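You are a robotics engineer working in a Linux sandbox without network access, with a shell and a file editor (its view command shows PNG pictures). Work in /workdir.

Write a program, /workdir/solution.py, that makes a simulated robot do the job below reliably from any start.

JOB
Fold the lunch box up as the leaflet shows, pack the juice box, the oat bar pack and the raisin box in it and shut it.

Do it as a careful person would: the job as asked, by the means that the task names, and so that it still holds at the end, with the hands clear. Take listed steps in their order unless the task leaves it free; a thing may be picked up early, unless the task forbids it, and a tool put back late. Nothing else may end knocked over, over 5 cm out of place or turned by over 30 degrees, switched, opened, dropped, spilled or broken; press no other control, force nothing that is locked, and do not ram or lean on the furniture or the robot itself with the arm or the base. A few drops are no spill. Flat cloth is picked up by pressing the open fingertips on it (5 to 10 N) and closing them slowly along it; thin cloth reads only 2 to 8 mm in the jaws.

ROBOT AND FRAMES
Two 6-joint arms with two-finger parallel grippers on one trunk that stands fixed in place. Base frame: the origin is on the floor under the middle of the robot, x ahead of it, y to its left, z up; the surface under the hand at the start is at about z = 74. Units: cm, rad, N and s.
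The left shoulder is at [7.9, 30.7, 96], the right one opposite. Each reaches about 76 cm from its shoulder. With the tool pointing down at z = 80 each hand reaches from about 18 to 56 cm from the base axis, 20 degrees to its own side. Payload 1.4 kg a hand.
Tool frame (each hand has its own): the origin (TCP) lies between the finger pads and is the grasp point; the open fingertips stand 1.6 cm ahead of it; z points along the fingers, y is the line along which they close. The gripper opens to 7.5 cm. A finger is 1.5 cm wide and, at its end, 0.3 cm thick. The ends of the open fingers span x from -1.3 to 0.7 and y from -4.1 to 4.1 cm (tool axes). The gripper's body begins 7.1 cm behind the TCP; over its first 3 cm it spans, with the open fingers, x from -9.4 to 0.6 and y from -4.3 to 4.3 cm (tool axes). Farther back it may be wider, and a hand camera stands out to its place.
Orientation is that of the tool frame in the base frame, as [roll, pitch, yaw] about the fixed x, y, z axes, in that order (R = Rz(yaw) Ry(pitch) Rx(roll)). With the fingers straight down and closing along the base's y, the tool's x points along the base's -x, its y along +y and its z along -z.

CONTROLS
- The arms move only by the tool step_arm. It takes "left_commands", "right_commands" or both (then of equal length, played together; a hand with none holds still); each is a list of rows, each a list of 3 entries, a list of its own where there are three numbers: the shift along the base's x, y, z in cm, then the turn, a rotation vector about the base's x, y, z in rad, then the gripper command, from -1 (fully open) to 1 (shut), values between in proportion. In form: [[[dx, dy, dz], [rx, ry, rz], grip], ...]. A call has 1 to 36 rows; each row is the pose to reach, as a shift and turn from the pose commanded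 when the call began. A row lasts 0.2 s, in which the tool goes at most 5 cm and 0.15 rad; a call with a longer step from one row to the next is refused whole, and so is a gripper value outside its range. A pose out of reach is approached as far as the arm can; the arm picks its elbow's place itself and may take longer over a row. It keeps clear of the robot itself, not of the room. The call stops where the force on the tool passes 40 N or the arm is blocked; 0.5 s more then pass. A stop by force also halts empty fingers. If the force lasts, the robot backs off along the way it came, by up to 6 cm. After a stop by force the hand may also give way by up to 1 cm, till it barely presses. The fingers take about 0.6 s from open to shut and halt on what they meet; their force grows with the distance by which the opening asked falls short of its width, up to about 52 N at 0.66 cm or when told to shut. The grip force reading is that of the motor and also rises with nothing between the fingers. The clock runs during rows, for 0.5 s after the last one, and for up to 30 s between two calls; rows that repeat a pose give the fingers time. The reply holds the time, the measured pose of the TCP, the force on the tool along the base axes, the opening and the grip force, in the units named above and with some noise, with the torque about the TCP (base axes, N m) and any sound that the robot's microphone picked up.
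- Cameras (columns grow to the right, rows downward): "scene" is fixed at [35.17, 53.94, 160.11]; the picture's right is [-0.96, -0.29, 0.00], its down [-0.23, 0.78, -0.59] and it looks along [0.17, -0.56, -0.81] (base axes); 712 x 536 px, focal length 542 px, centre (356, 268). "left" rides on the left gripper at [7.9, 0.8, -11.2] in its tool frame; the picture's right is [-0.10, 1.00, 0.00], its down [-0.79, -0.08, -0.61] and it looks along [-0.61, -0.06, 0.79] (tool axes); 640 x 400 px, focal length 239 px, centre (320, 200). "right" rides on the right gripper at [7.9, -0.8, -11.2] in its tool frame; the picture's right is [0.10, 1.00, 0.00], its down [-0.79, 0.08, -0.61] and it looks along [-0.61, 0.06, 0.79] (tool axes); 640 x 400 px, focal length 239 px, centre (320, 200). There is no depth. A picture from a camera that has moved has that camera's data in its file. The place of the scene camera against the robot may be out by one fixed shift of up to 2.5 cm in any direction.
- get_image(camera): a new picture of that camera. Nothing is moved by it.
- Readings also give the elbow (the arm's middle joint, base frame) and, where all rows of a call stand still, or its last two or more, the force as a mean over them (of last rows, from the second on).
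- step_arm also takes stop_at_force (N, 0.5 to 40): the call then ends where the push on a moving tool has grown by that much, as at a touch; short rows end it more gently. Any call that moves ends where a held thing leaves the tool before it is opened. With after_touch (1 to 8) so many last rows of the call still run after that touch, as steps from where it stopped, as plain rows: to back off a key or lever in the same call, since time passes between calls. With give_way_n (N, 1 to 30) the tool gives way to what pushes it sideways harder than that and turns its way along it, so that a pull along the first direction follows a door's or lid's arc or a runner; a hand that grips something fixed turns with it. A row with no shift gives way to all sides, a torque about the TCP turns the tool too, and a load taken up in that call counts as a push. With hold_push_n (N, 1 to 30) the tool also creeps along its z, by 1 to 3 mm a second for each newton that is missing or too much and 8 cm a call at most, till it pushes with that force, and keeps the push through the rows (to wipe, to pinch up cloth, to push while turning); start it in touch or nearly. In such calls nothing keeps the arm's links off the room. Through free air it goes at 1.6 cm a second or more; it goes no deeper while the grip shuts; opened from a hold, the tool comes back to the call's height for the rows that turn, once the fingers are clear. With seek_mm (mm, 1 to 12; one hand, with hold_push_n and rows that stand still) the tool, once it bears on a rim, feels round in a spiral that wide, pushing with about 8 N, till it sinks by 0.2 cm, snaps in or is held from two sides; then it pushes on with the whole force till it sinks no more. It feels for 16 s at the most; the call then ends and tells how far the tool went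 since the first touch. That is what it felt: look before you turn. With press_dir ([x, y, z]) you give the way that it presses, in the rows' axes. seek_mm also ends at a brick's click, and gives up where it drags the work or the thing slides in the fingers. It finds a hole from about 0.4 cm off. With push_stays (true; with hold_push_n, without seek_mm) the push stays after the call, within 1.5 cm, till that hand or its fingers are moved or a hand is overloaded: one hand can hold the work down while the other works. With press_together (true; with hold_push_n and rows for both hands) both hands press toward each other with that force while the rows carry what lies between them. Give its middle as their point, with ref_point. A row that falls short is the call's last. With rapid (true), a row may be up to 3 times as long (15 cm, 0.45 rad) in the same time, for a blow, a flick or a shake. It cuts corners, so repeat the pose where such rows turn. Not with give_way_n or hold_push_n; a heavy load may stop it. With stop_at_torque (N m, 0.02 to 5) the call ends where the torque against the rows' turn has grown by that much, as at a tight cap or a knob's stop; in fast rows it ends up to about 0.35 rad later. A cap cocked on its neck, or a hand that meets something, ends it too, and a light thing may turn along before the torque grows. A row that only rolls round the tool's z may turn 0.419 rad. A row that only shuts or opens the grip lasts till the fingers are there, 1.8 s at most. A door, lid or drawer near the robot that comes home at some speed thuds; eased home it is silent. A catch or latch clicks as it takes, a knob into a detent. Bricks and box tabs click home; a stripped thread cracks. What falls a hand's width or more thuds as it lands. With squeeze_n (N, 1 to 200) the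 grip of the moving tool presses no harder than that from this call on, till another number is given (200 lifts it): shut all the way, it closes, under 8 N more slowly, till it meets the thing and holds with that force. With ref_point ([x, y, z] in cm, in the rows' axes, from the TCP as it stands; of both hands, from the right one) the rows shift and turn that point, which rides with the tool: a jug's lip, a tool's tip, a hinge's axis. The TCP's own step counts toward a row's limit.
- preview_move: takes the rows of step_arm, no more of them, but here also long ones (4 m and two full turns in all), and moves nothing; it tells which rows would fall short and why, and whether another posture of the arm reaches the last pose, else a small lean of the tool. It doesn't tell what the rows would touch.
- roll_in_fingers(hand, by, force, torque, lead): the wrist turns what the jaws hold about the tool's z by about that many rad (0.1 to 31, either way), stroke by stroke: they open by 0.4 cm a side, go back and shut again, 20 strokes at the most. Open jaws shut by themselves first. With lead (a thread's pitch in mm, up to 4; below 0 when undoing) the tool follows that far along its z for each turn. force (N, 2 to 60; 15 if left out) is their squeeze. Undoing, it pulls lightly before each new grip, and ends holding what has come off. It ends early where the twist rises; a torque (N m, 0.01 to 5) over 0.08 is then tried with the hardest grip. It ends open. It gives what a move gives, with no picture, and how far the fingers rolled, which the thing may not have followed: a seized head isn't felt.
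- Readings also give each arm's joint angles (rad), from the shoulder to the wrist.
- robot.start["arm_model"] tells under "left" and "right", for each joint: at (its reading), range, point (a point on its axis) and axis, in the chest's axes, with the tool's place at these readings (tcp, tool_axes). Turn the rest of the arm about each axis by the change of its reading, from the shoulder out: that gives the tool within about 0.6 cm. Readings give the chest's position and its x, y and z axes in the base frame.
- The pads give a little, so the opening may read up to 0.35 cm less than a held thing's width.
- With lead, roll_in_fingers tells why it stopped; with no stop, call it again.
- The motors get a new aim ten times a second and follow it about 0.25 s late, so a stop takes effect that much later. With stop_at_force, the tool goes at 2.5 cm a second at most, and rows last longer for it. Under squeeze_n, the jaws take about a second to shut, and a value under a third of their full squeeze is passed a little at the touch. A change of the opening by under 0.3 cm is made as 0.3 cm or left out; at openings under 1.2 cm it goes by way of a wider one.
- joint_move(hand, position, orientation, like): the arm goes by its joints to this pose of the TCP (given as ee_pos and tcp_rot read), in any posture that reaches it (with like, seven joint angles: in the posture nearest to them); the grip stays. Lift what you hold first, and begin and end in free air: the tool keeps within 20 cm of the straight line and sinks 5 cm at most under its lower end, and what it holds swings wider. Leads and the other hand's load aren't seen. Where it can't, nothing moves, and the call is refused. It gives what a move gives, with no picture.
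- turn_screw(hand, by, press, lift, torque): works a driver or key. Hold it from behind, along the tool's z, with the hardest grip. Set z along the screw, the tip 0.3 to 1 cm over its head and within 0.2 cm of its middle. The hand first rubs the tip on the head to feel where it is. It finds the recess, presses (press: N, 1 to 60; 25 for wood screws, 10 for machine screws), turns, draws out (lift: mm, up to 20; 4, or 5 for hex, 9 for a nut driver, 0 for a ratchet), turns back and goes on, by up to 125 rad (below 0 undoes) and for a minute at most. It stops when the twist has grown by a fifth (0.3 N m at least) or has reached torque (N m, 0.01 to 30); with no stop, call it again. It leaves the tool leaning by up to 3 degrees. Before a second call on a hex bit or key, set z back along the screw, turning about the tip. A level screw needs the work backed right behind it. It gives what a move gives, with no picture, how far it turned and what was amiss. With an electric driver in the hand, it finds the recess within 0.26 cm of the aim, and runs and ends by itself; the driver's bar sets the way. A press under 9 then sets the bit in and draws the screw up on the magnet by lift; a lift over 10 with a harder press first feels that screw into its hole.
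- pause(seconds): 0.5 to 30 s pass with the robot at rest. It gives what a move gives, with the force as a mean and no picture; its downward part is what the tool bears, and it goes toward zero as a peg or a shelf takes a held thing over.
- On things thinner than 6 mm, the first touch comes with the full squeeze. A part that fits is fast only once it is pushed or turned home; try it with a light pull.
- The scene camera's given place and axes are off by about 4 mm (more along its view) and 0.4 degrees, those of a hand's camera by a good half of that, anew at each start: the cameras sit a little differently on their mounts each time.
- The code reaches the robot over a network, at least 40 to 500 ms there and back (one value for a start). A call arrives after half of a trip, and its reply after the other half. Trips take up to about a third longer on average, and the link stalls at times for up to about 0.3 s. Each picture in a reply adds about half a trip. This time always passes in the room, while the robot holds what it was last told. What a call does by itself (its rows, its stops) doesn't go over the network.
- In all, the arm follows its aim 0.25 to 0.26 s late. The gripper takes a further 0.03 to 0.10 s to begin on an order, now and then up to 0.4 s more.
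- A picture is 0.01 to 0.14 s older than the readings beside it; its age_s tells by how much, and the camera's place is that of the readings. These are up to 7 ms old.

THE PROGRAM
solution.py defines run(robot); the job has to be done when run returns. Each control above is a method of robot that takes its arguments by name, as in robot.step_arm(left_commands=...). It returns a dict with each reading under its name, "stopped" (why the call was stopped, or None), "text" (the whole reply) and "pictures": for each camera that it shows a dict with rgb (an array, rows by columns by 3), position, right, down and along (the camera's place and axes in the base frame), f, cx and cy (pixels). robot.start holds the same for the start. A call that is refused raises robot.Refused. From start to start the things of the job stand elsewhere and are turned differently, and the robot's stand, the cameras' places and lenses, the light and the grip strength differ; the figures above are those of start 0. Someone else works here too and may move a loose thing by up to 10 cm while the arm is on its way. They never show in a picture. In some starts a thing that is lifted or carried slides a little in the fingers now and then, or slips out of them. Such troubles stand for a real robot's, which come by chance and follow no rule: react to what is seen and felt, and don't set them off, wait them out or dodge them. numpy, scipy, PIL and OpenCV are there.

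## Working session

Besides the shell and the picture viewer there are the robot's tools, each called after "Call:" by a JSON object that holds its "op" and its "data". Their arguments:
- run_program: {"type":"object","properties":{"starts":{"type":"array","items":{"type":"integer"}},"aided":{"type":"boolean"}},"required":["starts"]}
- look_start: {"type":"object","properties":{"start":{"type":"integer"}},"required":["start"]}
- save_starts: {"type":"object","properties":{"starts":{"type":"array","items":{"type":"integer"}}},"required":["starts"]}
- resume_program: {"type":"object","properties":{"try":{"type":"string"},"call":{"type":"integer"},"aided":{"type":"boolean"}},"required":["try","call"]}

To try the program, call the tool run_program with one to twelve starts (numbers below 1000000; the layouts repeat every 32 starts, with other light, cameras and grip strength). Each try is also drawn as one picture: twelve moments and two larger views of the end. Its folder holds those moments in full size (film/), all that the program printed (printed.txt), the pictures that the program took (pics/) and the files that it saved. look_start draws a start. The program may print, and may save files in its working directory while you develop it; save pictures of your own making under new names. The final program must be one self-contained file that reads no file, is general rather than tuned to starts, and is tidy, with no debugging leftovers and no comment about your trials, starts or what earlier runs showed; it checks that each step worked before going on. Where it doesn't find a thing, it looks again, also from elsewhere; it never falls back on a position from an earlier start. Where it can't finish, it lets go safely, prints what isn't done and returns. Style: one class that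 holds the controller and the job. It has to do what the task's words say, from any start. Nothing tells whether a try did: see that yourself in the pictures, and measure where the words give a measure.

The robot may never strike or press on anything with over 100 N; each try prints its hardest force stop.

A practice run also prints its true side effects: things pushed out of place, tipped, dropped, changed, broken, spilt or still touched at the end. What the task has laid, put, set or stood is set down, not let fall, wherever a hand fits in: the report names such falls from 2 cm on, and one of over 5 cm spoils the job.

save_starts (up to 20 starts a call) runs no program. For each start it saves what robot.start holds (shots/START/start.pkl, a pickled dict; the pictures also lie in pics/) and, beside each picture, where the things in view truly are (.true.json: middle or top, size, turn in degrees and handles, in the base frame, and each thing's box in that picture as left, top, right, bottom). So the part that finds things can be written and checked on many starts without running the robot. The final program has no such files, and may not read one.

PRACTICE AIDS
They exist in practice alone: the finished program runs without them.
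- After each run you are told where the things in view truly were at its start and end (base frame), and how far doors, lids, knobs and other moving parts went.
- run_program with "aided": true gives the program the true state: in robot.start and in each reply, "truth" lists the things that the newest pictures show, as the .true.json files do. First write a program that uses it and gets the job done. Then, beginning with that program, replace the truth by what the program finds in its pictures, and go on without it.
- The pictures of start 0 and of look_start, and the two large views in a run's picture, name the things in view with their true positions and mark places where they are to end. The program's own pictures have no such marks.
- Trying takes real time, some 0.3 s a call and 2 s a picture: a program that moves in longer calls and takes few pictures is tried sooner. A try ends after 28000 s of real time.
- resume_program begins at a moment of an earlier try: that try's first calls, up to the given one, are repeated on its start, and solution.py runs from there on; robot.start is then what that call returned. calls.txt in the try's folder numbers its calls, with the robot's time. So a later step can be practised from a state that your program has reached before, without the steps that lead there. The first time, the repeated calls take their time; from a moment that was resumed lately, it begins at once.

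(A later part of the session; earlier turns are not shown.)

Call:
{"op": "run_program", "data": {"starts": [434,501,504,506,507,508,232,487,497,496,484,491], "aided": true}}

```text
start 434: the program ran to its end; ended at 710 s after 301 calls; force stops 1, the hardest at 40 N; side effects: none; picture: runs/102_start434/film.png
truly, at the start (base frame, cm): lunch box middle [47.9, 24.9, 74.1], turned -17.0 degrees; juice box middle [61.9, -16.4, 75.5], turned -124.0 degrees; lunch box inside top [48.0, 25.0, 74.2], turned -17.0 degrees; oat bar pack middle [73.0, -9.6, 74.9], turned 82.0 degrees; raisin box middle [53.2, -2.5, 75.0], turned 69.0 degrees; lunch box left front ear middle [34.0, 19.2, 74.1], turned to -0.0 degrees (shut 90.0, open 0.0); lunch box front wall middle [45.1, 15.5, 74.1], turned to -0.0 degrees (shut 90.0, open 0.0); lunch box wall top middle [44.1, 12.3, 74.1], turned to -0.0 degrees (shut 90.0, open 0.0); lunch box left side middle [36.7, 28.3, 74.1], turned to -0.0 degrees (shut 90.0, open 0.0); lunch box inner wall middle [43.2, 9.1, 74.1], turned to -0.0 degrees (shut 90.0, open 0.0); lunch box left back ear middle [39.5, 37.3, 74.1], turned to 0.0 degrees (shut 90.0, open 0.0); lunch box right front ear middle [56.4, 12.5, 74.1], turned to -0.0 degrees (shut 90.0, open 0.0); lunch box back wall middle [50.7, 34.3, 74.1], turned to -0.0 degrees (shut 90.0, open 0.0); lunch box right side middle [59.1, 21.5, 74.1], turned to -0.0 degrees (shut 90.0, open 0.0); lunch box right back ear middle [61.8, 30.6, 74.1], turned to 0.0 degrees (shut 90.0, open 0.0); lunch box left lid wing middle [43.4, 46.7, 74.1], turned to 0.0 degrees (shut 90.0, open 0.0)
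truly, at the end (base frame, cm): lunch box middle [47.9, 24.9, 74.1], turned -17.0 degrees; juice box middle [34.7, -30.4, 75.5], turned -92.0 degrees; lunch box inside top [48.0, 25.0, 74.2], turned -17.0 degrees; oat bar pack middle [43.5, -31.0, 75.6], turned 91.0 degrees; raisin box middle [53.2, -2.5, 75.0], turned 69.0 degrees; lunch box left back ear middle [39.5, 37.3, 74.1], turned to 0.0 degrees (shut 90.0, open 0.0); lunch box left side middle [36.7, 28.3, 74.1], turned to -0.0 degrees (shut 90.0, open 0.0); lunch box left lid wing middle [43.4, 46.7, 74.1], turned to 0.0 degrees (shut 90.0, open 0.0); lunch box left front ear middle [34.0, 19.2, 74.1], turned to -0.0 degrees (shut 90.0, open 0.0); lunch box back wall middle [50.7, 34.3, 74.1], turned to -0.0 degrees (shut 90.0, open 0.0); lunch box lid middle [53.5, 43.4, 74.1], turned to 0.0 degrees (shut 90.0, open 0.0); lunch box lid flap middle [56.1, 52.0, 74.1], turned to -0.0 degrees (shut 90.0, open 0.0); lunch box front wall middle [45.1, 15.5, 74.1], turned to -0.0 degrees (shut 90.0, open 0.0); lunch box wall top middle [44.1, 12.3, 74.1], turned to -0.0 degrees (shut 90.0, open 0.0); lunch box inner wall middle [43.2, 9.1, 74.1], turned to -0.0 degrees (shut 90.0, open 0.0); lunch box right back ear middle [61.8, 30.6, 74.1], turned to 0.0 degrees (shut 90.0, open 0.0)
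truly, parts that move: lunch box left front ear turns from 90 (shut) to 0 (open) degrees: -0 at the start, -0 to -0 on the way, -0 at the end; lunch box front wall turns from 90 (shut) to 0 (open) degrees: -0 at the start, -0 to -0 on the way, -0 at the end; lunch box wall top turns from 90 (shut) to 0 (open) degrees: -0 at the start, -0 to -0 on the way, -0 at the end; lunch box left side turns from 90 (shut) to 0 (open) degrees: -0 at the start, -0 to -0 on the way, -0 at the end; lunch box inner wall turns from 90 (shut) to 0 (open) degrees: -0 at the start, -0 to -0 on the way, -0 at the end; lunch box left back ear turns from 90 (shut) to 0 (open) degrees: 0 at the start, 0 to 0 on the way, 0 at the end; lunch box right front ear turns from 90 (shut) to 0 (open) degrees: -0 at the start, -0 to -0 on the way, -0 at the end; lunch box back wall turns from 90 (shut) to 0 (open) degrees: -0 at the start, -0 to -0 on the way, -0 at the end

start 501: the program ran to its end; ended at 1262 s after 406 calls; force stops 0; side effects: none; picture: runs/102_start501/film.png
truly, at the start (base frame, cm): lunch box middle [49.3, 9.4, 74.1], turned -7.0 degrees; juice box middle [40.4, -21.9, 75.5], turned -109.0 degrees; lunch box inside top [49.3, 9.5, 74.2], turned -7.0 degrees; oat bar pack middle [52.7, -16.6, 74.9], turned -13.0 degrees; raisin box middle [60.2, -27.4, 75.0], turned -135.0 degrees; lunch box left front ear middle [36.5, 1.5, 74.1], turned to -0.0 degrees (shut 90.0, open 0.0); lunch box left side middle [37.7, 10.9, 74.1], turned to -0.0 degrees (shut 90.0, open 0.0); lunch box left back ear middle [38.9, 20.2, 74.1], turned to 0.0 degrees (shut 90.0, open 0.0); lunch box front wall middle [48.1, -0.4, 74.1], turned to -0.0 degrees (shut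 90.0, open 0.0); lunch box wall top middle [47.6, -3.7, 74.1], turned to -0.0 degrees (shut 90.0, open 0.0); lunch box inner wall middle [47.2, -6.9, 74.1], turned to -0.0 degrees (shut 90.0, open 0.0); lunch box back wall middle [50.5, 19.1, 74.1], turned to -0.0 degrees (shut 90.0, open 0.0); lunch box left lid wing middle [41.2, 30.2, 74.1], turned to 0.0 degrees (shut 90.0, open 0.0); lunch box right front ear middle [59.7, -1.4, 74.1], turned to -0.0 degrees (shut 90.0, open 0.0); lunch box lid middle [51.7, 28.5, 74.1], turned to -0.0 degrees (shut 90.0, open 0.0); lunch box right side middle [60.9, 7.9, 74.1], turned to -0.0 degrees (shut 90.0, open 0.0)
truly, at the end (base frame, cm): lunch box wall top middle [39.0, -6.9, 80.3], turned to 88.2 degrees (shut 90.0, open 0.0); lunch box front wall middle [39.0, -7.2, 77.2], turned to 89.6 degrees (shut 90.0, open 0.0); lunch box inner wall middle [39.0, -6.7, 77.3], turned to 91.2 degrees (shut 90.0, open 0.0); lunch box back wall middle [38.6, 6.4, 77.2], turned to 88.2 degrees (shut 90.0, open 0.0)
truly, parts that move: lunch box left front ear turns from 90 (shut) to 0 (open) degrees: -0 at the start, -27.7 to 156.8 on the way, 89.6 at the end; lunch box left side turns from 90 (shut) to 0 (open) degrees: -0 at the start, -0 to 150.2 on the way, 89.5 at the end; lunch box left back ear turns from 90 (shut) to 0 (open) degrees: 0 at the start, -27.7 to 164.4 on the way, 90.5 at the end; lunch box front wall turns from 90 (shut) to 0 (open) degrees: -0 at the start, -1.2 to 90.4 on the way, 89.6 at the end; lunch box wall top turns from 90 (shut) to 0 (open) degrees: -0 at the start, -0.4 to 99.1 on the way, 88.2 at the end; lunch box inner wall turns from 90 (shut) to 0 (open) degrees: -0 at the start, -0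 to 108.2 on the way, 91.2 at the end; lunch box back wall turns from 90 (shut) to 0 (open) degrees: -0 at the start, -1.6 to 90.4 on the way, 88.2 at the end; lunch box left lid wing turns from 90 (shut) to 0 (open) degrees: 0 at the start, 0 to 163.6 on the way, 90.1 at the end

start 504: the program ran to its end; ended at 1364 s after 420 calls; force stops 0; side effects: none; picture: runs/102_start504/film.png
truly, at the start (base frame, cm): lunch box middle [43.0, 17.1, 74.1], turned -11.0 degrees; juice box middle [51.7, -8.5, 75.5], turned 177.0 degrees; lunch box inside top [43.0, 17.2, 74.2], turned -11.0 degrees; oat bar pack middle [49.4, -21.0, 74.9], turned -67.0 degrees; raisin box middle [32.5, -16.5, 75.0], turned -75.0 degrees; lunch box left front ear middle [29.8, 10.0, 74.1], turned to -0.0 degrees (shut 90.0, open 0.0); lunch box left side middle [31.5, 19.3, 74.1], turned to -0.0 degrees (shut 90.0, open 0.0); lunch box front wall middle [41.2, 7.5, 74.1], turned to -0.0 degrees (shut 90.0, open 0.0); lunch box wall top middle [40.5, 4.2, 74.1], turned to -0.0 degrees (shut 90.0, open 0.0); lunch box inner wall middle [39.9, 1.0, 74.1], turned to -0.0 degrees (shut 90.0, open 0.0); lunch box left back ear middle [33.2, 28.5, 74.1], turned to 0.0 degrees (shut 90.0, open 0.0); lunch box back wall middle [44.8, 26.8, 74.1], turned to -0.0 degrees (shut 90.0, open 0.0); lunch box right front ear middle [52.7, 5.7, 74.1], turned to -0.0 degrees (shut 90.0, open 0.0); lunch box right side middle [54.5, 15.0, 74.1], turned to -0.0 degrees (shut 90.0, open 0.0); lunch box left lid wing middle [36.2, 38.4, 74.1], turned to 0.0 degrees (shut 90.0, open 0.0); lunch box right back ear middle [56.2, 24.2, 74.1], turned to 0.0 degrees (shut 90.0, open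 0.0)
truly, at the end (base frame, cm): lunch box wall top middle [39.1, -7.6, 80.3], turned to 88.1 degrees (shut 90.0, open 0.0); lunch box front wall middle [39.1, -7.9, 77.2], turned to 89.6 degrees (shut 90.0, open 0.0); lunch box inner wall middle [39.1, -7.4, 77.3], turned to 91.2 degrees (shut 90.0, open 0.0); lunch box lid flap middle [39.1, -7.0, 77.4], turned to 87.4 degrees (shut 90.0, open 0.0); lunch box back wall middle [38.8, 5.7, 77.2], turned to 88.2 degrees (shut 90.0, open 0.0); lunch box left lid wing middle [30.7, -1.1, 77.9], turned to 89.4 degrees (shut 90.0, open 0.0); lunch box left side middle [30.3, -1.4, 77.2], turned to 89.6 degrees (shut 90.0, open 0.0)
truly, parts that move: lunch box left front ear turns from 90 (shut) to 0 (open) degrees: -0 at the start, -27.7 to 156.3 on the way, 89.6 at the end; lunch box left side turns from 90 (shut) to 0 (open) degrees: -0 at the start, -0 to 149.3 on the way, 89.6 at the end; lunch box front wall turns from 90 (shut) to 0 (open) degrees: -0 at the start, -2.2 to 90.4 on the way, 89.6 at the end; lunch box wall top turns from 90 (shut) to 0 (open) degrees: -0 at the start, -0.4 to 96.4 on the way, 88.1 at the end; lunch box inner wall turns from 90 (shut) to 0 (open) degrees: -0 at the start, -0 to 100.8 on the way, 91.2 at the end; lunch box left back ear turns from 90 (shut) to 0 (open) degrees: 0 at the start, -27.7 to 166 on the way, 91 at the end; lunch box back wall turns from 90 (shut) to 0 (open) degrees: -0 at the start, -1.4 to 90.4 on the way, 88.2 at the end; lunch box right front ear turns from 90 (shut) to 0 (open) degrees: -0 at the start, -23.6 to 157.9 on the way, 89.6 at the end

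start 506: the program ran to its end; ended at 1374 s after 442 calls; force stops 0; side effects: none; picture: runs/102_start506/film.png
truly, at the start (base frame, cm): lunch box middle [49.4, 13.8, 74.1], turned -23.0 degrees; juice box middle [57.1, -18.0, 75.5], turned -65.0 degrees; lunch box inside top [49.4, 13.9, 74.2], turned -23.0 degrees; oat bar pack middle [46.5, -15.6, 74.9], turned -130.0 degrees; raisin box middle [37.1, -21.4, 75.0], turned 60.0 degrees; lunch box left front ear middle [34.9, 9.7, 74.1], turned to -0.0 degrees (shut 90.0, open 0.0); lunch box left side middle [38.6, 18.4, 74.1], turned to -0.0 degrees (shut 90.0, open 0.0); lunch box front wall middle [45.5, 4.8, 74.1], turned to -0.0 degrees (shut 90.0, open 0.0); lunch box wall top middle [44.2, 1.7, 74.1], turned to -0.0 degrees (shut 90.0, open 0.0); lunch box inner wall middle [42.9, -1.3, 74.1], turned to -0.0 degrees (shut 90.0, open 0.0); lunch box left back ear middle [42.3, 27.0, 74.1], turned to 0.0 degrees (shut 90.0, open 0.0); lunch box back wall middle [53.2, 22.8, 74.1], turned to -0.0 degrees (shut 90.0, open 0.0); lunch box right front ear middle [56.4, 0.5, 74.1], turned to -0.0 degrees (shut 90.0, open 0.0); lunch box right side middle [60.1, 9.2, 74.1], turned to -0.0 degrees (shut 90.0, open 0.0); lunch box left lid wing middle [47.4, 36.0, 74.1], turned to 0.0 degrees (shut 90.0, open 0.0); lunch box lid middle [57.0, 31.5, 74.1], turned to -0.0 degrees (shut 90.0, open 0.0)
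truly, at the end (base frame, cm): lunch box wall top middle [39.8, -8.1, 80.3], turned to 79.6 degrees (shut 90.0, open 0.0); lunch box front wall middle [39.8, -8.3, 77.2], turned to 89.6 degrees (shut 90.0, open 0.0); lunch box inner wall middle [39.8, -7.8, 77.3], turned to 99.6 degrees (shut 90.0, open 0.0); lunch box back wall middle [39.3, 5.2, 77.2], turned to 88.1 degrees (shut 90.0, open 0.0); lunch box left lid wing middle [31.3, -1.7, 77.9], turned to 90.0 degrees (shut 90.0, open 0.0); lunch box left side middle [30.9, -2.0, 77.2], turned to 89.5 degrees (shut 90.0, open 0.0)
truly, parts that move: lunch box left front ear turns from 90 (shut) to 0 (open) degrees: -0 at the start, -29.6 to 156.6 on the way, 89.6 at the end; lunch box left side turns from 90 (shut) to 0 (open) degrees: -0 at the start, -0 to 150.9 on the way, 89.5 at the end; lunch box front wall turns from 90 (shut) to 0 (open) degrees: -0 at the start, -1.4 to 90.5 on the way, 89.6 at the end; lunch box wall top turns from 90 (shut) to 0 (open) degrees: -0 at the start, -0.4 to 89.1 on the way, 79.6 at the end; lunch box inner wall turns from 90 (shut) to 0 (open) degrees: -0 at the start, -0 to 127.2 on the way, 99.6 at the end; lunch box left back ear turns from 90 (shut) to 0 (open) degrees: 0 at the start, -29.5 to 165.4 on the way, 90.3 at the end; lunch box back wall turns from 90 (shut) to 0 (open) degrees: -0 at the start, -1.7 to 90.4 on the way, 88.1 at the end; lunch box right front ear turns from 90 (shut) to 0 (open) degrees: -0 at the start, -18.6 to 157.4 on the way, 89.6 at the end

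start 507: the program ran to its end; ended at 1272 s after 406 calls; force stops 0; side effects: none; picture: runs/102_start507/film.png
truly, at the start (base frame, cm): lunch box middle [39.8, 14.8, 74.1], turned -16.0 degrees; juice box middle [41.4, -11.0, 75.5], turned 148.0 degrees; lunch box inside top [39.8, 14.9, 74.2], turned -16.0 degrees; oat bar pack middle [47.0, -23.6, 74.9], turned -74.0 degrees; raisin box middle [26.4, -12.0, 75.0], turned 48.0 degrees; lunch box left front ear middle [25.9, 9.1, 74.1], turned to -0.0 degrees (shut 90.0, open 0.0); lunch box left side middle [28.5, 18.1, 74.1], turned to -0.0 degrees (shut 90.0, open 0.0); lunch box front wall middle [37.0, 5.4, 74.1], turned to -0.0 degrees (shut 90.0, open 0.0); lunch box wall top middle [36.1, 2.2, 74.1], turned to -0.0 degrees (shut 90.0, open 0.0); lunch box inner wall middle [35.2, -1.0, 74.1], turned to -0.0 degrees (shut 90.0, open 0.0); lunch box left back ear middle [31.2, 27.1, 74.1], turned to 0.0 degrees (shut 90.0, open 0.0); lunch box right front ear middle [48.3, 2.5, 74.1], turned to -0.0 degrees (shut 90.0, open 0.0); lunch box back wall middle [42.5, 24.3, 74.1], turned to -0.0 degrees (shut 90.0, open 0.0); lunch box right side middle [51.0, 11.5, 74.1], turned to -0.0 degrees (shut 90.0, open 0.0); lunch box left lid wing middle [35.1, 36.6, 74.1], turned to 0.0 degrees (shut 90.0, open 0.0); lunch box right back ear middle [53.6, 20.6, 74.1], turned to 0.0 degrees (shut 90.0, open 0.0)
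truly, at the end (base frame, cm): lunch box wall top middle [39.0, -7.5, 80.3], turned to 81.2 degrees (shut 90.0, open 0.0); lunch box front wall middle [39.0, -7.7, 77.2], turned to 89.6 degrees (shut 90.0, open 0.0); lunch box inner wall middle [39.0, -7.2, 77.3], turned to 98.0 degrees (shut 90.0, open 0.0); lunch box back wall middle [38.7, 5.8, 77.2], turned to 88.1 degrees (shut 90.0, open 0.0)
truly, parts that move: lunch box left front ear turns from 90 (shut) to 0 (open) degrees: -0 at the start, -27.7 to 155.8 on the way, 89.6 at the end; lunch box left side turns from 90 (shut) to 0 (open) degrees: -0 at the start, -0 to 150.4 on the way, 89.5 at the end; lunch box front wall turns from 90 (shut) to 0 (open) degrees: -0 at the start, -1.6 to 90.4 on the way, 89.6 at the end; lunch box wall top turns from 90 (shut) to 0 (open) degrees: -0 at the start, -0.3 to 87.4 on the way, 81.2 at the end; lunch box inner wall turns from 90 (shut) to 0 (open) degrees: -0 at the start, -0 to 125.6 on the way, 98 at the end; lunch box left back ear turns from 90 (shut) to 0 (open) degrees: 0 at the start, -27.7 to 164.2 on the way, 90 at the end; lunch box right front ear turns from 90 (shut) to 0 (open) degrees: -0 at the start, -17.5 to 157.4 on the way, 89.6 at the end; lunch box back wall turns from 90 (shut) to 0 (open) degrees: -0 at the start, -2.1 to 90.4 on the way, 88.1 at the end

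start 508: the program ran to its end; ended at 1436 s after 409 calls; force stops 0; side effects: none; picture: runs/102_start508/film.png
truly, at the start (base frame, cm): lunch box middle [41.7, 1.2, 74.1], turned 22.0 degrees; juice box middle [38.1, -18.2, 75.6], turned 116.0 degrees; lunch box inside top [41.7, 1.3, 74.2], turned 22.0 degrees; oat bar pack middle [26.0, -17.0, 74.9], turned -35.0 degrees; raisin box middle [53.1, -23.9, 75.0], turned 116.0 degrees; lunch box left back ear middle [27.4, 5.5, 74.1], turned to -0.0 degrees (shut 90.0, open 0.0); lunch box left side middle [30.9, -3.2, 74.1], turned to 0.0 degrees (shut 90.0, open 0.0); lunch box left lid wing middle [24.5, 15.4, 74.1], turned to 0.0 degrees (shut 90.0, open 0.0); lunch box back wall middle [38.0, 10.3, 74.1], turned to 0.0 degrees (shut 90.0, open 0.0); lunch box left front ear middle [34.4, -11.9, 74.1], turned to -0.0 degrees (shut 90.0, open 0.0); lunch box lid middle [34.5, 19.0, 74.1], turned to -0.0 degrees (shut 90.0, open 0.0); lunch box inner wall middle [47.9, -14.1, 74.1], turned to -0.0 degrees (shut 90.0, open 0.0); lunch box wall top middle [46.7, -11.0, 74.1], turned to -0.0 degrees (shut 90.0, open 0.0); lunch box front wall middle [45.4, -7.9, 74.1], turned to 0.0 degrees (shut 90.0, open 0.0); lunch box lid flap middle [31.1, 27.4, 74.1], turned to -0.0 degrees (shut 90.0, open 0.0); lunch box right back ear middle [49.0, 14.3, 74.1], turned to 0.0 degrees (shut 90.0, open 0.0)
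truly, at the end (base frame, cm): lunch box wall top middle [39.7, -7.1, 80.3], turned to 88.6 degrees (shut 90.0, open 0.0); lunch box front wall middle [39.7, -7.3, 77.2], turned to 89.6 degrees (shut 90.0, open 0.0); lunch box inner wall middle [39.7, -6.8, 77.3], turned to 90.7 degrees (shut 90.0, open 0.0); lunch box back wall middle [39.3, 6.2, 77.2], turned to 88.2 degrees (shut 90.0, open 0.0)
truly, parts that move: lunch box left back ear turns from 90 (shut) to 0 (open) degrees: -0 at the start, -32.6 to 164.3 on the way, 91.6 at the end; lunch box left side turns from 90 (shut) to 0 (open) degrees: 0 at the start, 0 to 151.4 on the way, 89.9 at the end; lunch box left lid wing turns from 90 (shut) to 0 (open) degrees: 0 at the start, 0 to 164.9 on the way, 90.7 at the end; lunch box back wall turns from 90 (shut) to 0 (open) degrees: 0 at the start, -1.2 to 90.4 on the way, 88.2 at the end; lunch box left front ear turns from 90 (shut) to 0 (open) degrees: -0 at the start, -32.7 to 157 on the way, 89.6 at the end; lunch box lid turns from 90 (shut) to 0 (open) degrees: -0 at the start, -10.5 to 92.9 on the way, 92.9 at the end; lunch box inner wall turns from 90 (shut) to 0 (open) degrees: -0 at the start, -0 to 103.9 on the way, 90.7 at the end; lunch box wall top turns from 90 (shut) to 0 (open) degrees: -0 at the start, -0.4 to 99.3 on the way, 88.6 at the end

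start 232: the program ran to its end; ended at 1336 s after 441 calls; force stops 0; side effects: none; picture: runs/102_start232/film.png
truly, at the start (base frame, cm): lunch box middle [50.8, 14.6, 74.1], turned 3.0 degrees; juice box middle [61.0, -16.4, 75.5], turned 0.0 degrees; lunch box inside top [50.8, 14.7, 74.2], turned 3.0 degrees; oat bar pack middle [43.7, -22.0, 74.9], turned 39.0 degrees; raisin box middle [44.4, -10.4, 75.0], turned 157.0 degrees; lunch box left front ear middle [39.6, 4.6, 74.1], turned to -0.0 degrees (shut 90.0, open 0.0); lunch box left side middle [39.1, 14.0, 74.1], turned to -0.0 degrees (shut 90.0, open 0.0); lunch box left back ear middle [38.6, 23.4, 74.1], turned to 0.0 degrees (shut 90.0, open 0.0); lunch box front wall middle [51.3, 4.8, 74.1], turned to -0.0 degrees (shut 90.0, open 0.0); lunch box wall top middle [51.4, 1.5, 74.1], turned to -0.0 degrees (shut 90.0, open 0.0); lunch box inner wall middle [51.6, -1.8, 74.1], turned to -0.0 degrees (shut 90.0, open 0.0); lunch box back wall middle [50.3, 24.4, 74.1], turned to -0.0 degrees (shut 90.0, open 0.0); lunch box left lid wing middle [39.2, 33.7, 74.1], turned to 0.0 degrees (shut 90.0, open 0.0); lunch box right front ear middle [62.9, 5.8, 74.1], turned to -0.0 degrees (shut 90.0, open 0.0); lunch box right side middle [62.5, 15.2, 74.1], turned to -0.0 degrees (shut 90.0, open 0.0); lunch box lid middle [49.8, 33.8, 74.1], turned to 0.0 degrees (shut 90.0, open 0.0)
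truly, at the end (base frame, cm): lunch box wall top middle [39.3, -7.1, 80.3], turned to 82.7 degrees (shut 90.0, open 0.0); lunch box front wall middle [39.3, -7.4, 77.2], turned to 89.6 degrees (shut 90.0, open 0.0); lunch box inner wall middle [39.3, -6.8, 77.3], turned to 96.6 degrees (shut 90.0, open 0.0); lunch box back wall middle [39.1, 6.2, 77.2], turned to 88.2 degrees (shut 90.0, open 0.0)
truly, parts that move: lunch box left front ear turns from 90 (shut) to 0 (open) degrees: -0 at the start, -30.2 to 157 on the way, 89.6 at the end; lunch box left side turns from 90 (shut) to 0 (open) degrees: -0 at the start, -0 to 151 on the way, 89.5 at the end; lunch box left back ear turns from 90 (shut) to 0 (open) degrees: 0 at the start, -30.1 to 165.3 on the way, 90.5 at the end; lunch box front wall turns from 90 (shut) to 0 (open) degrees: -0 at the start, -1.1 to 90.5 on the way, 89.6 at the end; lunch box wall top turns from 90 (shut) to 0 (open) degrees: -0 at the start, -0.5 to 87.8 on the way, 82.7 at the end; lunch box inner wall turns from 90 (shut) to 0 (open) degrees: -0 at the start, -0 to 126 on the way, 96.6 at the end; lunch box back wall turns from 90 (shut) to 0 (open) degrees: -0 at the start, -2 to 90.4 on the way, 88.2 at the end; lunch box left lid wing turns from 90 (shut) to 0 (open) degrees: 0 at the start, 0 to 165.9 on the way, 90.4 at the end

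start 487: the program ran to its end; ended at 1388 s after 435 calls; force stops 0; side effects: none; picture: runs/102_start487/film.png
truly, at the start (base frame, cm): lunch box middle [49.3, 16.4, 74.1], turned 2.0 degrees; juice box middle [61.5, -9.6, 75.5], turned -19.0 degrees; lunch box inside top [49.3, 16.5, 74.2], turned 2.0 degrees; oat bar pack middle [43.0, -20.0, 74.9], turned -120.0 degrees; raisin box middle [64.3, -25.9, 75.0], turned 70.0 degrees; lunch box left side middle [37.6, 15.9, 74.1], turned to -0.0 degrees (shut 90.0, open 0.0); lunch box left front ear middle [38.0, 6.5, 74.1], turned to -0.0 degrees (shut 90.0, open 0.0); lunch box left back ear middle [37.2, 25.3, 74.1], turned to 0.0 degrees (shut 90.0, open 0.0); lunch box front wall middle [49.6, 6.6, 74.1], turned to -0.0 degrees (shut 90.0, open 0.0); lunch box back wall middle [48.9, 26.2, 74.1], turned to -0.0 degrees (shut 90.0, open 0.0); lunch box wall top middle [49.8, 3.2, 74.1], turned to -0.0 degrees (shut 90.0, open 0.0); lunch box left lid wing middle [37.9, 35.6, 74.1], turned to 0.0 degrees (shut 90.0, open 0.0); lunch box inner wall middle [49.9, -0.1, 74.1], turned to -0.0 degrees (shut 90.0, open 0.0); lunch box lid middle [48.5, 35.6, 74.1], turned to 0.0 degrees (shut 90.0, open 0.0); lunch box right side middle [61.0, 16.8, 74.1], turned to -0.0 degrees (shut 90.0, open 0.0); lunch box right front ear middle [61.3, 7.4, 74.1], turned to -0.0 degrees (shut 90.0, open 0.0)
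truly, at the end (base frame, cm): lunch box wall top middle [39.1, -7.7, 80.3], turned to 88.5 degrees (shut 90.0, open 0.0); lunch box front wall middle [39.1, -7.9, 77.2], turned to 89.6 degrees (shut 90.0, open 0.0); lunch box inner wall middle [39.1, -7.4, 77.3], turned to 90.9 degrees (shut 90.0, open 0.0); lunch box back wall middle [38.7, 5.7, 77.2], turned to 88.2 degrees (shut 90.0, open 0.0)
truly, parts that move: lunch box left side turns from 90 (shut) to 0 (open) degrees: -0 at the start, -0 to 150.2 on the way, 89.5 at the end; lunch box left front ear turns from 90 (shut) to 0 (open) degrees: -0 at the start, -27.7 to 156.5 on the way, 89.6 at the end; lunch box left back ear turns from 90 (shut) to 0 (open) degrees: 0 at the start, -27.7 to 164.9 on the way, 90.5 at the end; lunch box front wall turns from 90 (shut) to 0 (open) degrees: -0 at the start, -1.2 to 90.4 on the way, 89.6 at the end; lunch box back wall turns from 90 (shut) to 0 (open) degrees: -0 at the start, -1.7 to 90.4 on the way, 88.2 at the end; lunch box wall top turns from 90 (shut) to 0 (open) degrees: -0 at the start, -0.4 to 99.3 on the way, 88.5 at the end; lunch box left lid wing turns from 90 (shut) to 0 (open) degrees: 0 at the start, 0 to 162.4 on the way, 90.4 at the end; lunch box inner wall turns from 90 (shut) to 0 (open) degrees: -0 at the start, -0 to 105.8 on the way, 90.9 at the end

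start 497: the program ran to its end; ended at 1353 s after 439 calls; force stops 0; side effects: none; picture: runs/102_start497/film.png
truly, at the start (base frame, cm): lunch box middle [50.1, 2.6, 74.1], turned 108.0 degrees; juice box middle [41.8, -19.0, 75.5], turned 1.0 degrees; lunch box inside top [50.0, 2.5, 74.2], turned 108.0 degrees; oat bar pack middle [53.0, -31.1, 74.9], turned 130.0 degrees; raisin box middle [35.8, -27.6, 75.0], turned -145.0 degrees; lunch box right lid wing middle [28.2, 6.6, 74.1], turned to 0.0 degrees (shut 90.0, open 0.0); lunch box lid middle [31.8, -3.3, 74.1], turned to -0.0 degrees (shut 90.0, open 0.0); lunch box lid flap middle [23.2, -6.1, 74.1], turned to -0.0 degrees (shut 90.0, open 0.0); lunch box left lid wing middle [34.7, -13.5, 74.1], turned to 0.0 degrees (shut 90.0, open 0.0); lunch box right back ear middle [37.6, 10.8, 74.1], turned to 0.0 degrees (shut 90.0, open 0.0); lunch box back wall middle [40.8, -0.4, 74.1], turned to -0.0 degrees (shut 90.0, open 0.0); lunch box left back ear middle [44.8, -11.4, 74.1], turned to 0.0 degrees (shut 90.0, open 0.0); lunch box right side middle [46.5, 13.7, 74.1], turned to -0.0 degrees (shut 90.0, open 0.0); lunch box left side middle [53.7, -8.6, 74.1], turned to -0.0 degrees (shut 90.0, open 0.0); lunch box right front ear middle [55.5, 16.6, 74.1], turned to -0.0 degrees (shut 90.0, open 0.0); lunch box front wall middle [59.5, 5.6, 74.1], turned to -0.0 degrees (shut 90.0, open 0.0)
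truly, at the end (base frame, cm): lunch box wall top middle [39.3, -7.5, 80.3], turned to 81.2 degrees (shut 90.0, open 0.0); lunch box front wall middle [39.3, -7.7, 77.2], turned to 89.6 degrees (shut 90.0, open 0.0); lunch box inner wall middle [39.3, -7.2, 77.3], turned to 98.1 degrees (shut 90.0, open 0.0); lunch box lid flap middle [39.3, -6.9, 77.5], turned to 87.5 degrees (shut 90.0, open 0.0); lunch box back wall middle [38.9, 5.8, 77.2], turned to 88.1 degrees (shut 90.0, open 0.0); lunch box left lid wing middle [30.9, -1.0, 77.9], turned to 90.4 degrees (shut 90.0, open 0.0); lunch box left side middle [30.5, -1.2, 77.2], turned to 89.5 degrees (shut 90.0, open 0.0)
truly, parts that move: lunch box right lid wing turns from 90 (shut) to 0 (open) degrees: 0 at the start, -0.1 to 160.7 on the way, 89.3 at the end; lunch box lid turns from 90 (shut) to 0 (open) degrees: -0 at the start, -11.2 to 92.5 on the way, 92.5 at the end; lunch box lid flap turns from 90 (shut) to 0 (open) degrees: -0 at the start, -0 to 126.1 on the way, 87.5 at the end; lunch box left lid wing turns from 90 (shut) to 0 (open) degrees: 0 at the start, 0 to 163.7 on the way, 90.4 at the end; lunch box right back ear turns from 90 (shut) to 0 (open) degrees: 0 at the start, -19.1 to 161.9 on the way, 90 at the end; lunch box back wall turns from 90 (shut) to 0 (open) degrees: -0 at the start, -1.3 to 90.4 on the way, 88.1 at the end; lunch box left back ear turns from 90 (shut) to 0 (open) degrees: 0 at the start, -33.1 to 164.2 on the way, 90.1 at the end; lunch box right side turns from 90 (shut) to 0 (open) degrees: -0 at the start, -0 to 146.3 on the way, 89.5 at the end

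start 496: the program ran to its end; ended at 1313 s after 422 calls; force stops 0; side effects: none; picture: runs/102_start496/film.png
truly, at the start (base frame, cm): lunch box middle [47.3, 12.2, 74.1], turned 17.0 degrees; juice box middle [55.0, -15.5, 75.5], turned 158.0 degrees; lunch box inside top [47.2, 12.3, 74.2], turned 17.0 degrees; oat bar pack middle [63.6, -27.8, 74.9], turned 174.0 degrees; raisin box middle [40.5, -21.4, 75.0], turned -11.0 degrees; lunch box left side middle [36.1, 8.8, 74.1], turned to -0.0 degrees (shut 90.0, open 0.0); lunch box left front ear middle [38.8, -0.2, 74.1], turned to -0.0 degrees (shut 90.0, open 0.0); lunch box left back ear middle [33.4, 17.8, 74.1], turned to 0.0 degrees (shut 90.0, open 0.0); lunch box left lid wing middle [31.5, 27.9, 74.1], turned to 0.0 degrees (shut 90.0, open 0.0); lunch box front wall middle [50.1, 2.8, 74.1], turned to -0.0 degrees (shut 90.0, open 0.0); lunch box back wall middle [44.4, 21.6, 74.1], turned to -0.0 degrees (shut 90.0, open 0.0); lunch box wall top middle [51.1, -0.4, 74.1], turned to -0.0 degrees (shut 90.0, open 0.0); lunch box inner wall middle [52.0, -3.6, 74.1], turned to -0.0 degrees (shut 90.0, open 0.0); lunch box lid middle [41.7, 30.6, 74.1], turned to -0.0 degrees (shut 90.0, open 0.0); lunch box right side middle [58.5, 15.5, 74.1], turned to -0.0 degrees (shut 90.0, open 0.0); lunch box right front ear middle [61.2, 6.5, 74.1], turned to -0.0 degrees (shut 90.0, open 0.0)
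truly, at the end (base frame, cm): lunch box wall top middle [41.8, -6.8, 80.3], turned to 86.3 degrees (shut 90.0, open 0.0); lunch box front wall middle [41.8, -7.0, 77.2], turned to 89.6 degrees (shut 90.0, open 0.0); lunch box back wall middle [41.4, 6.6, 77.2], turned to 88.2 degrees (shut 90.0, open 0.0); lunch box inner wall middle [41.8, -6.5, 77.3], turned to 93.0 degrees (shut 90.0, open 0.0)
truly, parts that move: lunch box left side turns from 90 (shut) to 0 (open) degrees: -0 at the start, -0.8 to 149.7 on the way, 89.5 at the end; lunch box left front ear turns from 90 (shut) to 0 (open) degrees: -0 at the start, -27.7 to 157.1 on the way, 89.6 at the end; lunch box left back ear turns from 90 (shut) to 0 (open) degrees: 0 at the start, -27.7 to 162.9 on the way, 90.2 at the end; lunch box left lid wing turns from 90 (shut) to 0 (open) degrees: 0 at the start, -0.5 to 159 on the way, 88.4 at the end; lunch box front wall turns from 90 (shut) to 0 (open) degrees: -0 at the start, -0.4 to 90.5 on the way, 89.6 at the end; lunch box back wall turns from 90 (shut) to 0 (open) degrees: -0 at the start, -2 to 90.4 on the way, 88.2 at the end; lunch box wall top turns from 90 (shut) to 0 (open) degrees: -0 at the start, -0.5 to 90 on the way, 86.3 at the end; lunch box inner wall turns from 90 (shut) to 0 (open) degrees: -0 at the start, -0 to 106.9 on the way, 93 at the end

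start 484: the program ran to its end; ended at 1419 s after 475 calls; force stops 0; side effects: none; picture: runs/102_start484/film.png
truly, at the start (base frame, cm): lunch box middle [39.9, 24.6, 74.1], turned -41.0 degrees; juice box middle [30.5, -22.2, 75.5], turned 86.0 degrees; lunch box inside top [40.0, 24.7, 74.2], turned -41.0 degrees; oat bar pack middle [43.9, -7.1, 74.9], turned 52.0 degrees; raisin box middle [56.6, -11.8, 75.0], turned -91.0 degrees; lunch box front wall middle [33.5, 17.1, 74.1], turned to -0.0 degrees (shut 90.0, open 0.0); lunch box wall top middle [31.3, 14.6, 74.1], turned to -0.0 degrees (shut 90.0, open 0.0); lunch box left front ear middle [25.0, 25.1, 74.1], turned to -0.0 degrees (shut 90.0, open 0.0); lunch box inner wall middle [29.2, 12.1, 74.1], turned to 0.0 degrees (shut 90.0, open 0.0); lunch box left side middle [31.1, 32.2, 74.1], turned to -0.0 degrees (shut 90.0, open 0.0); lunch box right front ear middle [42.6, 9.8, 74.1], turned to -0.0 degrees (shut 90.0, open 0.0); lunch box right side middle [48.8, 16.9, 74.1], turned to -0.0 degrees (shut 90.0, open 0.0); lunch box back wall middle [46.4, 32.0, 74.1], turned to -0.0 degrees (shut 90.0, open 0.0); lunch box left back ear middle [37.3, 39.3, 74.1], turned to 0.0 degrees (shut 90.0, open 0.0); lunch box right back ear middle [54.9, 24.1, 74.1], turned to 0.0 degrees (shut 90.0, open 0.0); lunch box lid middle [52.5, 39.2, 74.1], turned to 0.0 degrees (shut 90.0, open 0.0)
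truly, at the end (base frame, cm): lunch box wall top middle [39.5, -7.1, 80.3], turned to 87.7 degrees (shut 90.0, open 0.0); lunch box front wall middle [39.5, -7.4, 77.2], turned to 89.6 degrees (shut 90.0, open 0.0); lunch box inner wall middle [39.4, -6.9, 77.3], turned to 91.6 degrees (shut 90.0, open 0.0); lunch box lid flap middle [39.4, -6.5, 77.4], turned to 87.1 degrees (shut 90.0, open 0.0); lunch box back wall middle [39.0, 6.2, 77.2], turned to 88.2 degrees (shut 90.0, open 0.0); lunch box left lid wing middle [30.9, -0.7, 77.8], turned to 88.7 degrees (shut 90.0, open 0.0); lunch box left side middle [30.6, -1.0, 77.2], turned to 89.5 degrees (shut 90.0, open 0.0)
truly, parts that move: lunch box front wall turns from 90 (shut) to 0 (open) degrees: -0 at the start, -1.2 to 90.4 on the way, 89.6 at the end; lunch box wall top turns from 90 (shut) to 0 (open) degrees: -0 at the start, -0.4 to 99.1 on the way, 87.7 at the end; lunch box left front ear turns from 90 (shut) to 0 (open) degrees: -0 at the start, -30.4 to 156.7 on the way, 89.6 at the end; lunch box inner wall turns from 90 (shut) to 0 (open) degrees: 0 at the start, 0 to 107.9 on the way, 91.6 at the end; lunch box left side turns from 90 (shut) to 0 (open) degrees: -0 at the start, -0 to 151 on the way, 89.5 at the end; lunch box right front ear turns from 90 (shut) to 0 (open) degrees: -0 at the start, -22.2 to 157.4 on the way, 89.6 at the end; lunch box right side turns from 90 (shut) to 0 (open) degrees: -0 at the start, -0 to 147.3 on the way, 89.5 at the end; lunch box back wall turns from 90 (shut) to 0 (open) degrees: -0 at the start, -1 to 90.4 on the way, 88.2 at the end

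start 491: the program ran to its end; ended at 1460 s after 429 calls; force stops 1, the hardest at 40 N; side effects: none; picture: runs/102_start491/film.png
truly, at the start (base frame, cm): lunch box middle [39.6, 26.1, 74.1], turned 46.0 degrees; juice box middle [50.4, -26.7, 75.5], turned 75.0 degrees; lunch box inside top [39.6, 26.1, 74.2], turned 46.0 degrees; oat bar pack middle [40.9, -2.6, 74.9], turned 12.0 degrees; raisin box middle [52.0, -1.6, 75.0], turned -116.0 degrees; lunch box left side middle [31.4, 17.7, 74.1], turned to -0.0 degrees (shut 90.0, open 0.0); lunch box left back ear middle [24.7, 24.3, 74.1], turned to 0.0 degrees (shut 90.0, open 0.0); lunch box left front ear middle [38.2, 11.1, 74.1], turned to -0.0 degrees (shut 90.0, open 0.0); lunch box back wall middle [32.6, 32.9, 74.1], turned to -0.0 degrees (shut 90.0, open 0.0); lunch box front wall middle [46.7, 19.2, 74.1], turned to -0.0 degrees (shut 90.0, open 0.0); lunch box left lid wing middle [18.2, 32.2, 74.1], turned to 0.0 degrees (shut 90.0, open 0.0); lunch box wall top middle [49.0, 16.9, 74.1], turned to -0.0 degrees (shut 90.0, open 0.0); lunch box inner wall middle [51.4, 14.6, 74.1], turned to 0.0 degrees (shut 90.0, open 0.0); lunch box lid middle [25.9, 39.5, 74.1], turned to -0.0 degrees (shut 90.0, open 0.0); lunch box right side middle [47.8, 34.4, 74.1], turned to -0.0 degrees (shut 90.0, open 0.0); lunch box right back ear middle [41.1, 41.0, 74.1], turned to 0.0 degrees (shut 90.0, open 0.0)
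truly, at the end (base frame, cm): lunch box wall top middle [38.9, -6.7, 80.3], turned to 86.7 degrees (shut 90.0, open 0.0); lunch box front wall middle [39.0, -6.9, 77.2], turned to 89.6 degrees (shut 90.0, open 0.0); lunch box inner wall middle [38.9, -6.4, 77.3], turned to 92.6 degrees (shut 90.0, open 0.0); lunch box lid flap middle [38.9, -6.1, 77.4], turned to 87.3 degrees (shut 90.0, open 0.0); lunch box back wall middle [38.5, 6.6, 77.2], turned to 88.1 degrees (shut 90.0, open 0.0)
truly, parts that move: lunch box left side turns from 90 (shut) to 0 (open) degrees: -0 at the start, -0 to 154.6 on the way, 90.2 at the end; lunch box left back ear turns from 90 (shut) to 0 (open) degrees: 0 at the start, -46.8 to 165.2 on the way, 90.4 at the end; lunch box left front ear turns from 90 (shut) to 0 (open) degrees: -0 at the start, -46.9 to 155.8 on the way, 89.6 at the end; lunch box back wall turns from 90 (shut) to 0 (open) degrees: -0 at the start, -1.7 to 90.4 on the way, 88.1 at the end; lunch box front wall turns from 90 (shut) to 0 (open) degrees: -0 at the start, -2.6 to 90.4 on the way, 89.6 at the end; lunch box left lid wing turns from 90 (shut) to 0 (open) degrees: 0 at the start, 0 to 161.7 on the way, 90.2 at the end; lunch box wall top turns from 90 (shut) to 0 (open) degrees: -0 at the start, -0.4 to 91.6 on the way, 86.7 at the end; lunch box inner wall turns from 90 (shut) to 0 (open) degrees: 0 at the start, 0 to 109.1 on the way, 92.6 at the end
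```

```bash
cd /workdir; for d in runs/102_start*; do echo == $d; grep -E "Trouble|  ! |pin room" $d/log.txt | grep -v "click" | cut -c1-190; done; grep -vE "^ (look|decide)" runs/102_start434/log.txt | cut -c1-150 | head -70
```

```text
== runs/102_start232
   pin room 2.8
   ! 263 {'stopped': 'stopped in row 1 (right hand): the held thing left the tool; the commanded pose is now the measured one'}
== runs/102_start434
   ! 55 {'stopped': 'stopped in row 2 (right hand): the arm was blocked (hand on something outside); the commanded pose is now the measure
   ! 56 {'stopped': 'stopped in row 2 (right hand): the arm was blocked (hand on something outside); the commanded pose is now the measure
   ! 58 {'stopped': 'stopped in row 3 (right hand): the force on the tool passed its limit at 40 N (the readings are from after the stop);
Trouble with putting the oat bar pack aside: stopped in row 3 (right hand): the force on the tool passed its limit at 40 N (the readings are from after the stop); the commanded pose is now t
Trouble with putting the oat bar pack aside: the oat bar pack could not be put aside
Trouble with putting the oat bar pack aside: the oat bar pack could not be put aside
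Trouble with putting the oat bar pack aside: the oat bar pack could not be put aside
Trouble with putting the oat bar pack aside: the oat bar pack could not be put aside
== runs/102_start484
   ! 32 {'stopped': 'stopped in row 7 (right hand): the held thing left the tool; the commanded pose is now the measured one'}
Trouble with putting the juice box aside: it slipped out of the fingers
   ! 60 {'stopped': 'stopped in row 6 (right hand): the held thing left the tool; the commanded pose is now the measured one'}
Trouble with putting the raisin box aside: it slipped out of the fingers
   pin room 2.6
   pin room 2.7
   ! 421 {'stopped': 'stopped in row 5 (right hand): the held thing left the tool; the commanded pose is now the measured one'}
Trouble with packing the oat bar pack: it slipped out of the fingers
== runs/102_start487
   pin room 2.6
== runs/102_start491
   pin room 2.6
   ! 121 {'stopped': 'stopped in row 12 (right hand): the force on the tool passed its limit at 40 N (the readings are from after the stop)
   pin room 2.8
   ! 251 {'stopped': 'stopped in row 1 (right hand): the held thing left the tool; the commanded pose is now the measured one'}
== runs/102_start496
   ! 46 {'stopped': 'stopped in row 6 (right hand): the held thing left the tool; the commanded pose is now the measured one'}
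Trouble with putting the juice box aside: it slipped out of the fingers
   pin room 2.8
== runs/102_start497
Trouble with putting the juice box aside: the juice box is not in the jaws
   pin room 2.7
   pin room 2.8
== runs/102_start501
   pin room 3.0
== runs/102_start504
   pin room 2.7
== runs/102_start506
Trouble with putting the raisin box aside: the raisin box is not in the jaws
   pin room 2.7
   ! 246 {'stopped': 'stopped in row 1 (right hand): the held thing left the tool; the commanded pose is now the measured one'}
== runs/102_start507
   pin room 2.7
== runs/102_start508
   pin room 2.9
== 0 finding the blank call 0 t 0 real 1 cpu 1
 edge 31.5 end -47.0 foot [89. 89. 89. 89. 89. 83. 85. 74. 76. 78.] {'j': (array([ 63., -16.,  47.,   2.]), np.float64(0.4)), 'o': (array([73., -9., 8
== 1 making room call 25 t 63 real 109 cpu 18
 sight 27 j [ 62.5 -16.6  56.5   1.5] miss 0.14 (61.9 -16.4 75.5 yaw -124.0 t0)
 sight 35 j [ 51.9 -21.7  56.5   1.5] miss 0.19 (51.8 -21.3 75.5 yaw -124.0 t0)
 sight 37 j [ 51.8 -21.9  56.6   1.5] miss 0.14 (51.8 -21.3 75.5 yaw -124.0 t0)
 sight 45 j [ 36.  -29.8  90.4   1.5] miss 0.17 (36.2 -29.4 75.5 yaw -90.0 t0)
 sight 47 o [ 71.3 -10.2  81.    0.9] miss 0.65 (73.0 -9.6 74.9 yaw 82.0 t0)
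 sight 49 o [73.6 -9.5 76.4  0.9] miss 0.49 (73.0 -9.6 74.9 yaw 82.0 t0)
 sight 51 o [72.6 -9.9 81.9  0.9] miss 0.54 (73.0 -9.6 74.9 yaw 82.0 t0)
   ! 55 {'stopped': 'stopped in row 2 (right hand): the arm was blocked (hand on something outside); the commanded pose is now the measure
   ! 56 {'stopped': 'stopped in row 2 (right hand): the arm was blocked (hand on something outside); the commanded pose is now the measure
   ! 58 {'stopped': 'stopped in row 3 (right hand): the force on the tool passed its limit at 40 N (the readings are from after the stop);
Trouble with putting the oat bar pack aside: stopped in row 3 (right hand): the force on the tool passed its limit at 40 N (the readings are from afte
 sight 69 o [ 69.1 -10.5  40.3   3.6] miss 0.46 (73.0 -9.6 74.9 yaw 82.0 t0)
 sight 77 o [ 70.3 -10.7  53.2   2.9] miss 0.45 (73.0 -9.6 74.9 yaw 82.0 t0)
 sight 79 o [ 69.5 -10.5  42.3   3.5] miss 0.47 (73.0 -9.6 74.9 yaw 82.0 t0)
 sight 87 o [ 70.6 -10.4  54.2   2.9] miss 0.48 (73.0 -9.6 74.9 yaw 82.0 t0)
 sight 89 o [ 69.4 -10.6  41.4   3.6] miss 0.46 (73.0 -9.6 74.9 yaw 82.0 t0)
 sight 97 o [  70.3  -10.5 -127.5    3. ] miss 0.47 (73.0 -9.6 74.9 yaw 82.0 t0)
 sight 99 o [ 69.4 -10.6  40.3   3.6] miss 0.48 (73.0 -9.6 74.9 yaw 82.0 t0)
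 sight 107 o [ 70.4 -10.5  54.3   2.9] miss 0.45 (73.0 -9.6 74.9 yaw 82.0 t0)
 sight 109 o [ 69.5 -10.6  41.5   3.6] miss 0.47 (73.0 -9.6 74.9 yaw 82.0 t0)
 sight 117 o [ 70.3 -10.5  53.2   3. ] miss 0.48 (73.0 -9.6 74.9 yaw 82.0 t0)
 sight 119 o [73.6 -9.6 83.1  0.9] miss 0.49 (73.0 -9.6 74.9 yaw 82.0 t0)
Trouble with putting the oat bar pack aside: the oat bar pack could not be put aside
 sight 136 o [ 58.6 -17.   82.2   0.9] miss 0.39 (59.6 -16.5 74.9 yaw 82.0 t0)
 sight 144 o [ 57.4 -17.5  77.    0.9] miss 0.32 (56.5 -17.3 75.6 yaw 82.0 t90)
 sight 146 o [ 57.5 -16.   82.2   0.9] miss 0.35 (56.5 -17.3 75.6 yaw 82.0 t90)
 sight 154 o [ 41.9 -31.9 -89.    4.7] miss 0.41 (43.5 -31.0 75.6 yaw 91.0 t90)
 sight 162 o [ 41.3 -30.9  32.1   4.2] miss 0.35 (43.5 -31.0 75.6 yaw 91.0 t90)
 sight 170 o [  41.4  -30.7 -147.7    4.2] miss 0.36 (43.5 -31.0 75.6 yaw 91.0 t90)
 sight 178 o [ 41.4 -31.9 149.3   4.2] miss 0.39 (43.5 -31.0 75.6 yaw 91.0 t90)
Trouble with putting the oat bar pack aside: the oat bar pack could not be put aside
 sight 195 o [ 41.3 -30.7  33.7   4.2] miss 0.37 (43.5 -31.0 75.6 yaw 91.0 t90)
 sight 203 o [ 41.3 -30.7  31.6   4.2] miss 0.36 (43.5 -31.0 75.6 yaw 91.0 t90)
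 sight 211 o [ 41.4 -31.8 -31.    4.2] miss 0.38 (43.5 -31.0 75.6 yaw 91.0 t90)
 sight 219 o [ 41.3 -30.8  33.1   4.2] miss 0.38 (43.5 -31.0 75.6 yaw 91.0 t90)
 sight 227 o [  41.3  -30.7 -148.5    4.2] miss 0.37 (43.5 -31.0 75.6 yaw 91.0 t90)
 sight 235 o [ 41.3 -30.8  31.4   4.2] miss 0.38 (43.5 -31.0 75.6 yaw 91.0 t90)
Trouble with putting the oat bar pack aside: the oat bar pack could not be put aside
 sight 252 o [ 41.3 -30.6  31.8   4.2] miss 0.36 (43.5 -31.0 75.6 yaw 91.0 t90)
 sight 260 o [ 41.4 -31.8 -30.6   4.2] miss 0.38 (43.5 -31.0 75.6 yaw 91.0 t90)
 sight 268 o [ 41.4 -31.9 -29.8   4.2] miss 0.39 (43.5 -31.0 75.6 yaw 91.0 t90)
 sight 276 o [ 41.3 -31.9 151.1   4.3] miss 0.39 (43.5 -31.0 75.6 yaw 91.0 t90)
 sight 284 o [  41.4  -30.8 -146.8    4.2] miss 0.38 (43.5 -31.0 75.6 yaw 91.0 t90)
 sight 292 o [ 41.4 -31.8 149.    4.2] miss 0.37 (43.5 -31.0 75.6 yaw 91.0 t90)
Trouble with putting the oat bar pack aside: the oat bar pack could not be put aside
Not done: making room, the far side, the near side, an ear, an ear, an ear, an ear, the front wall, the far wing, the near wing, the flap, the back wa
```

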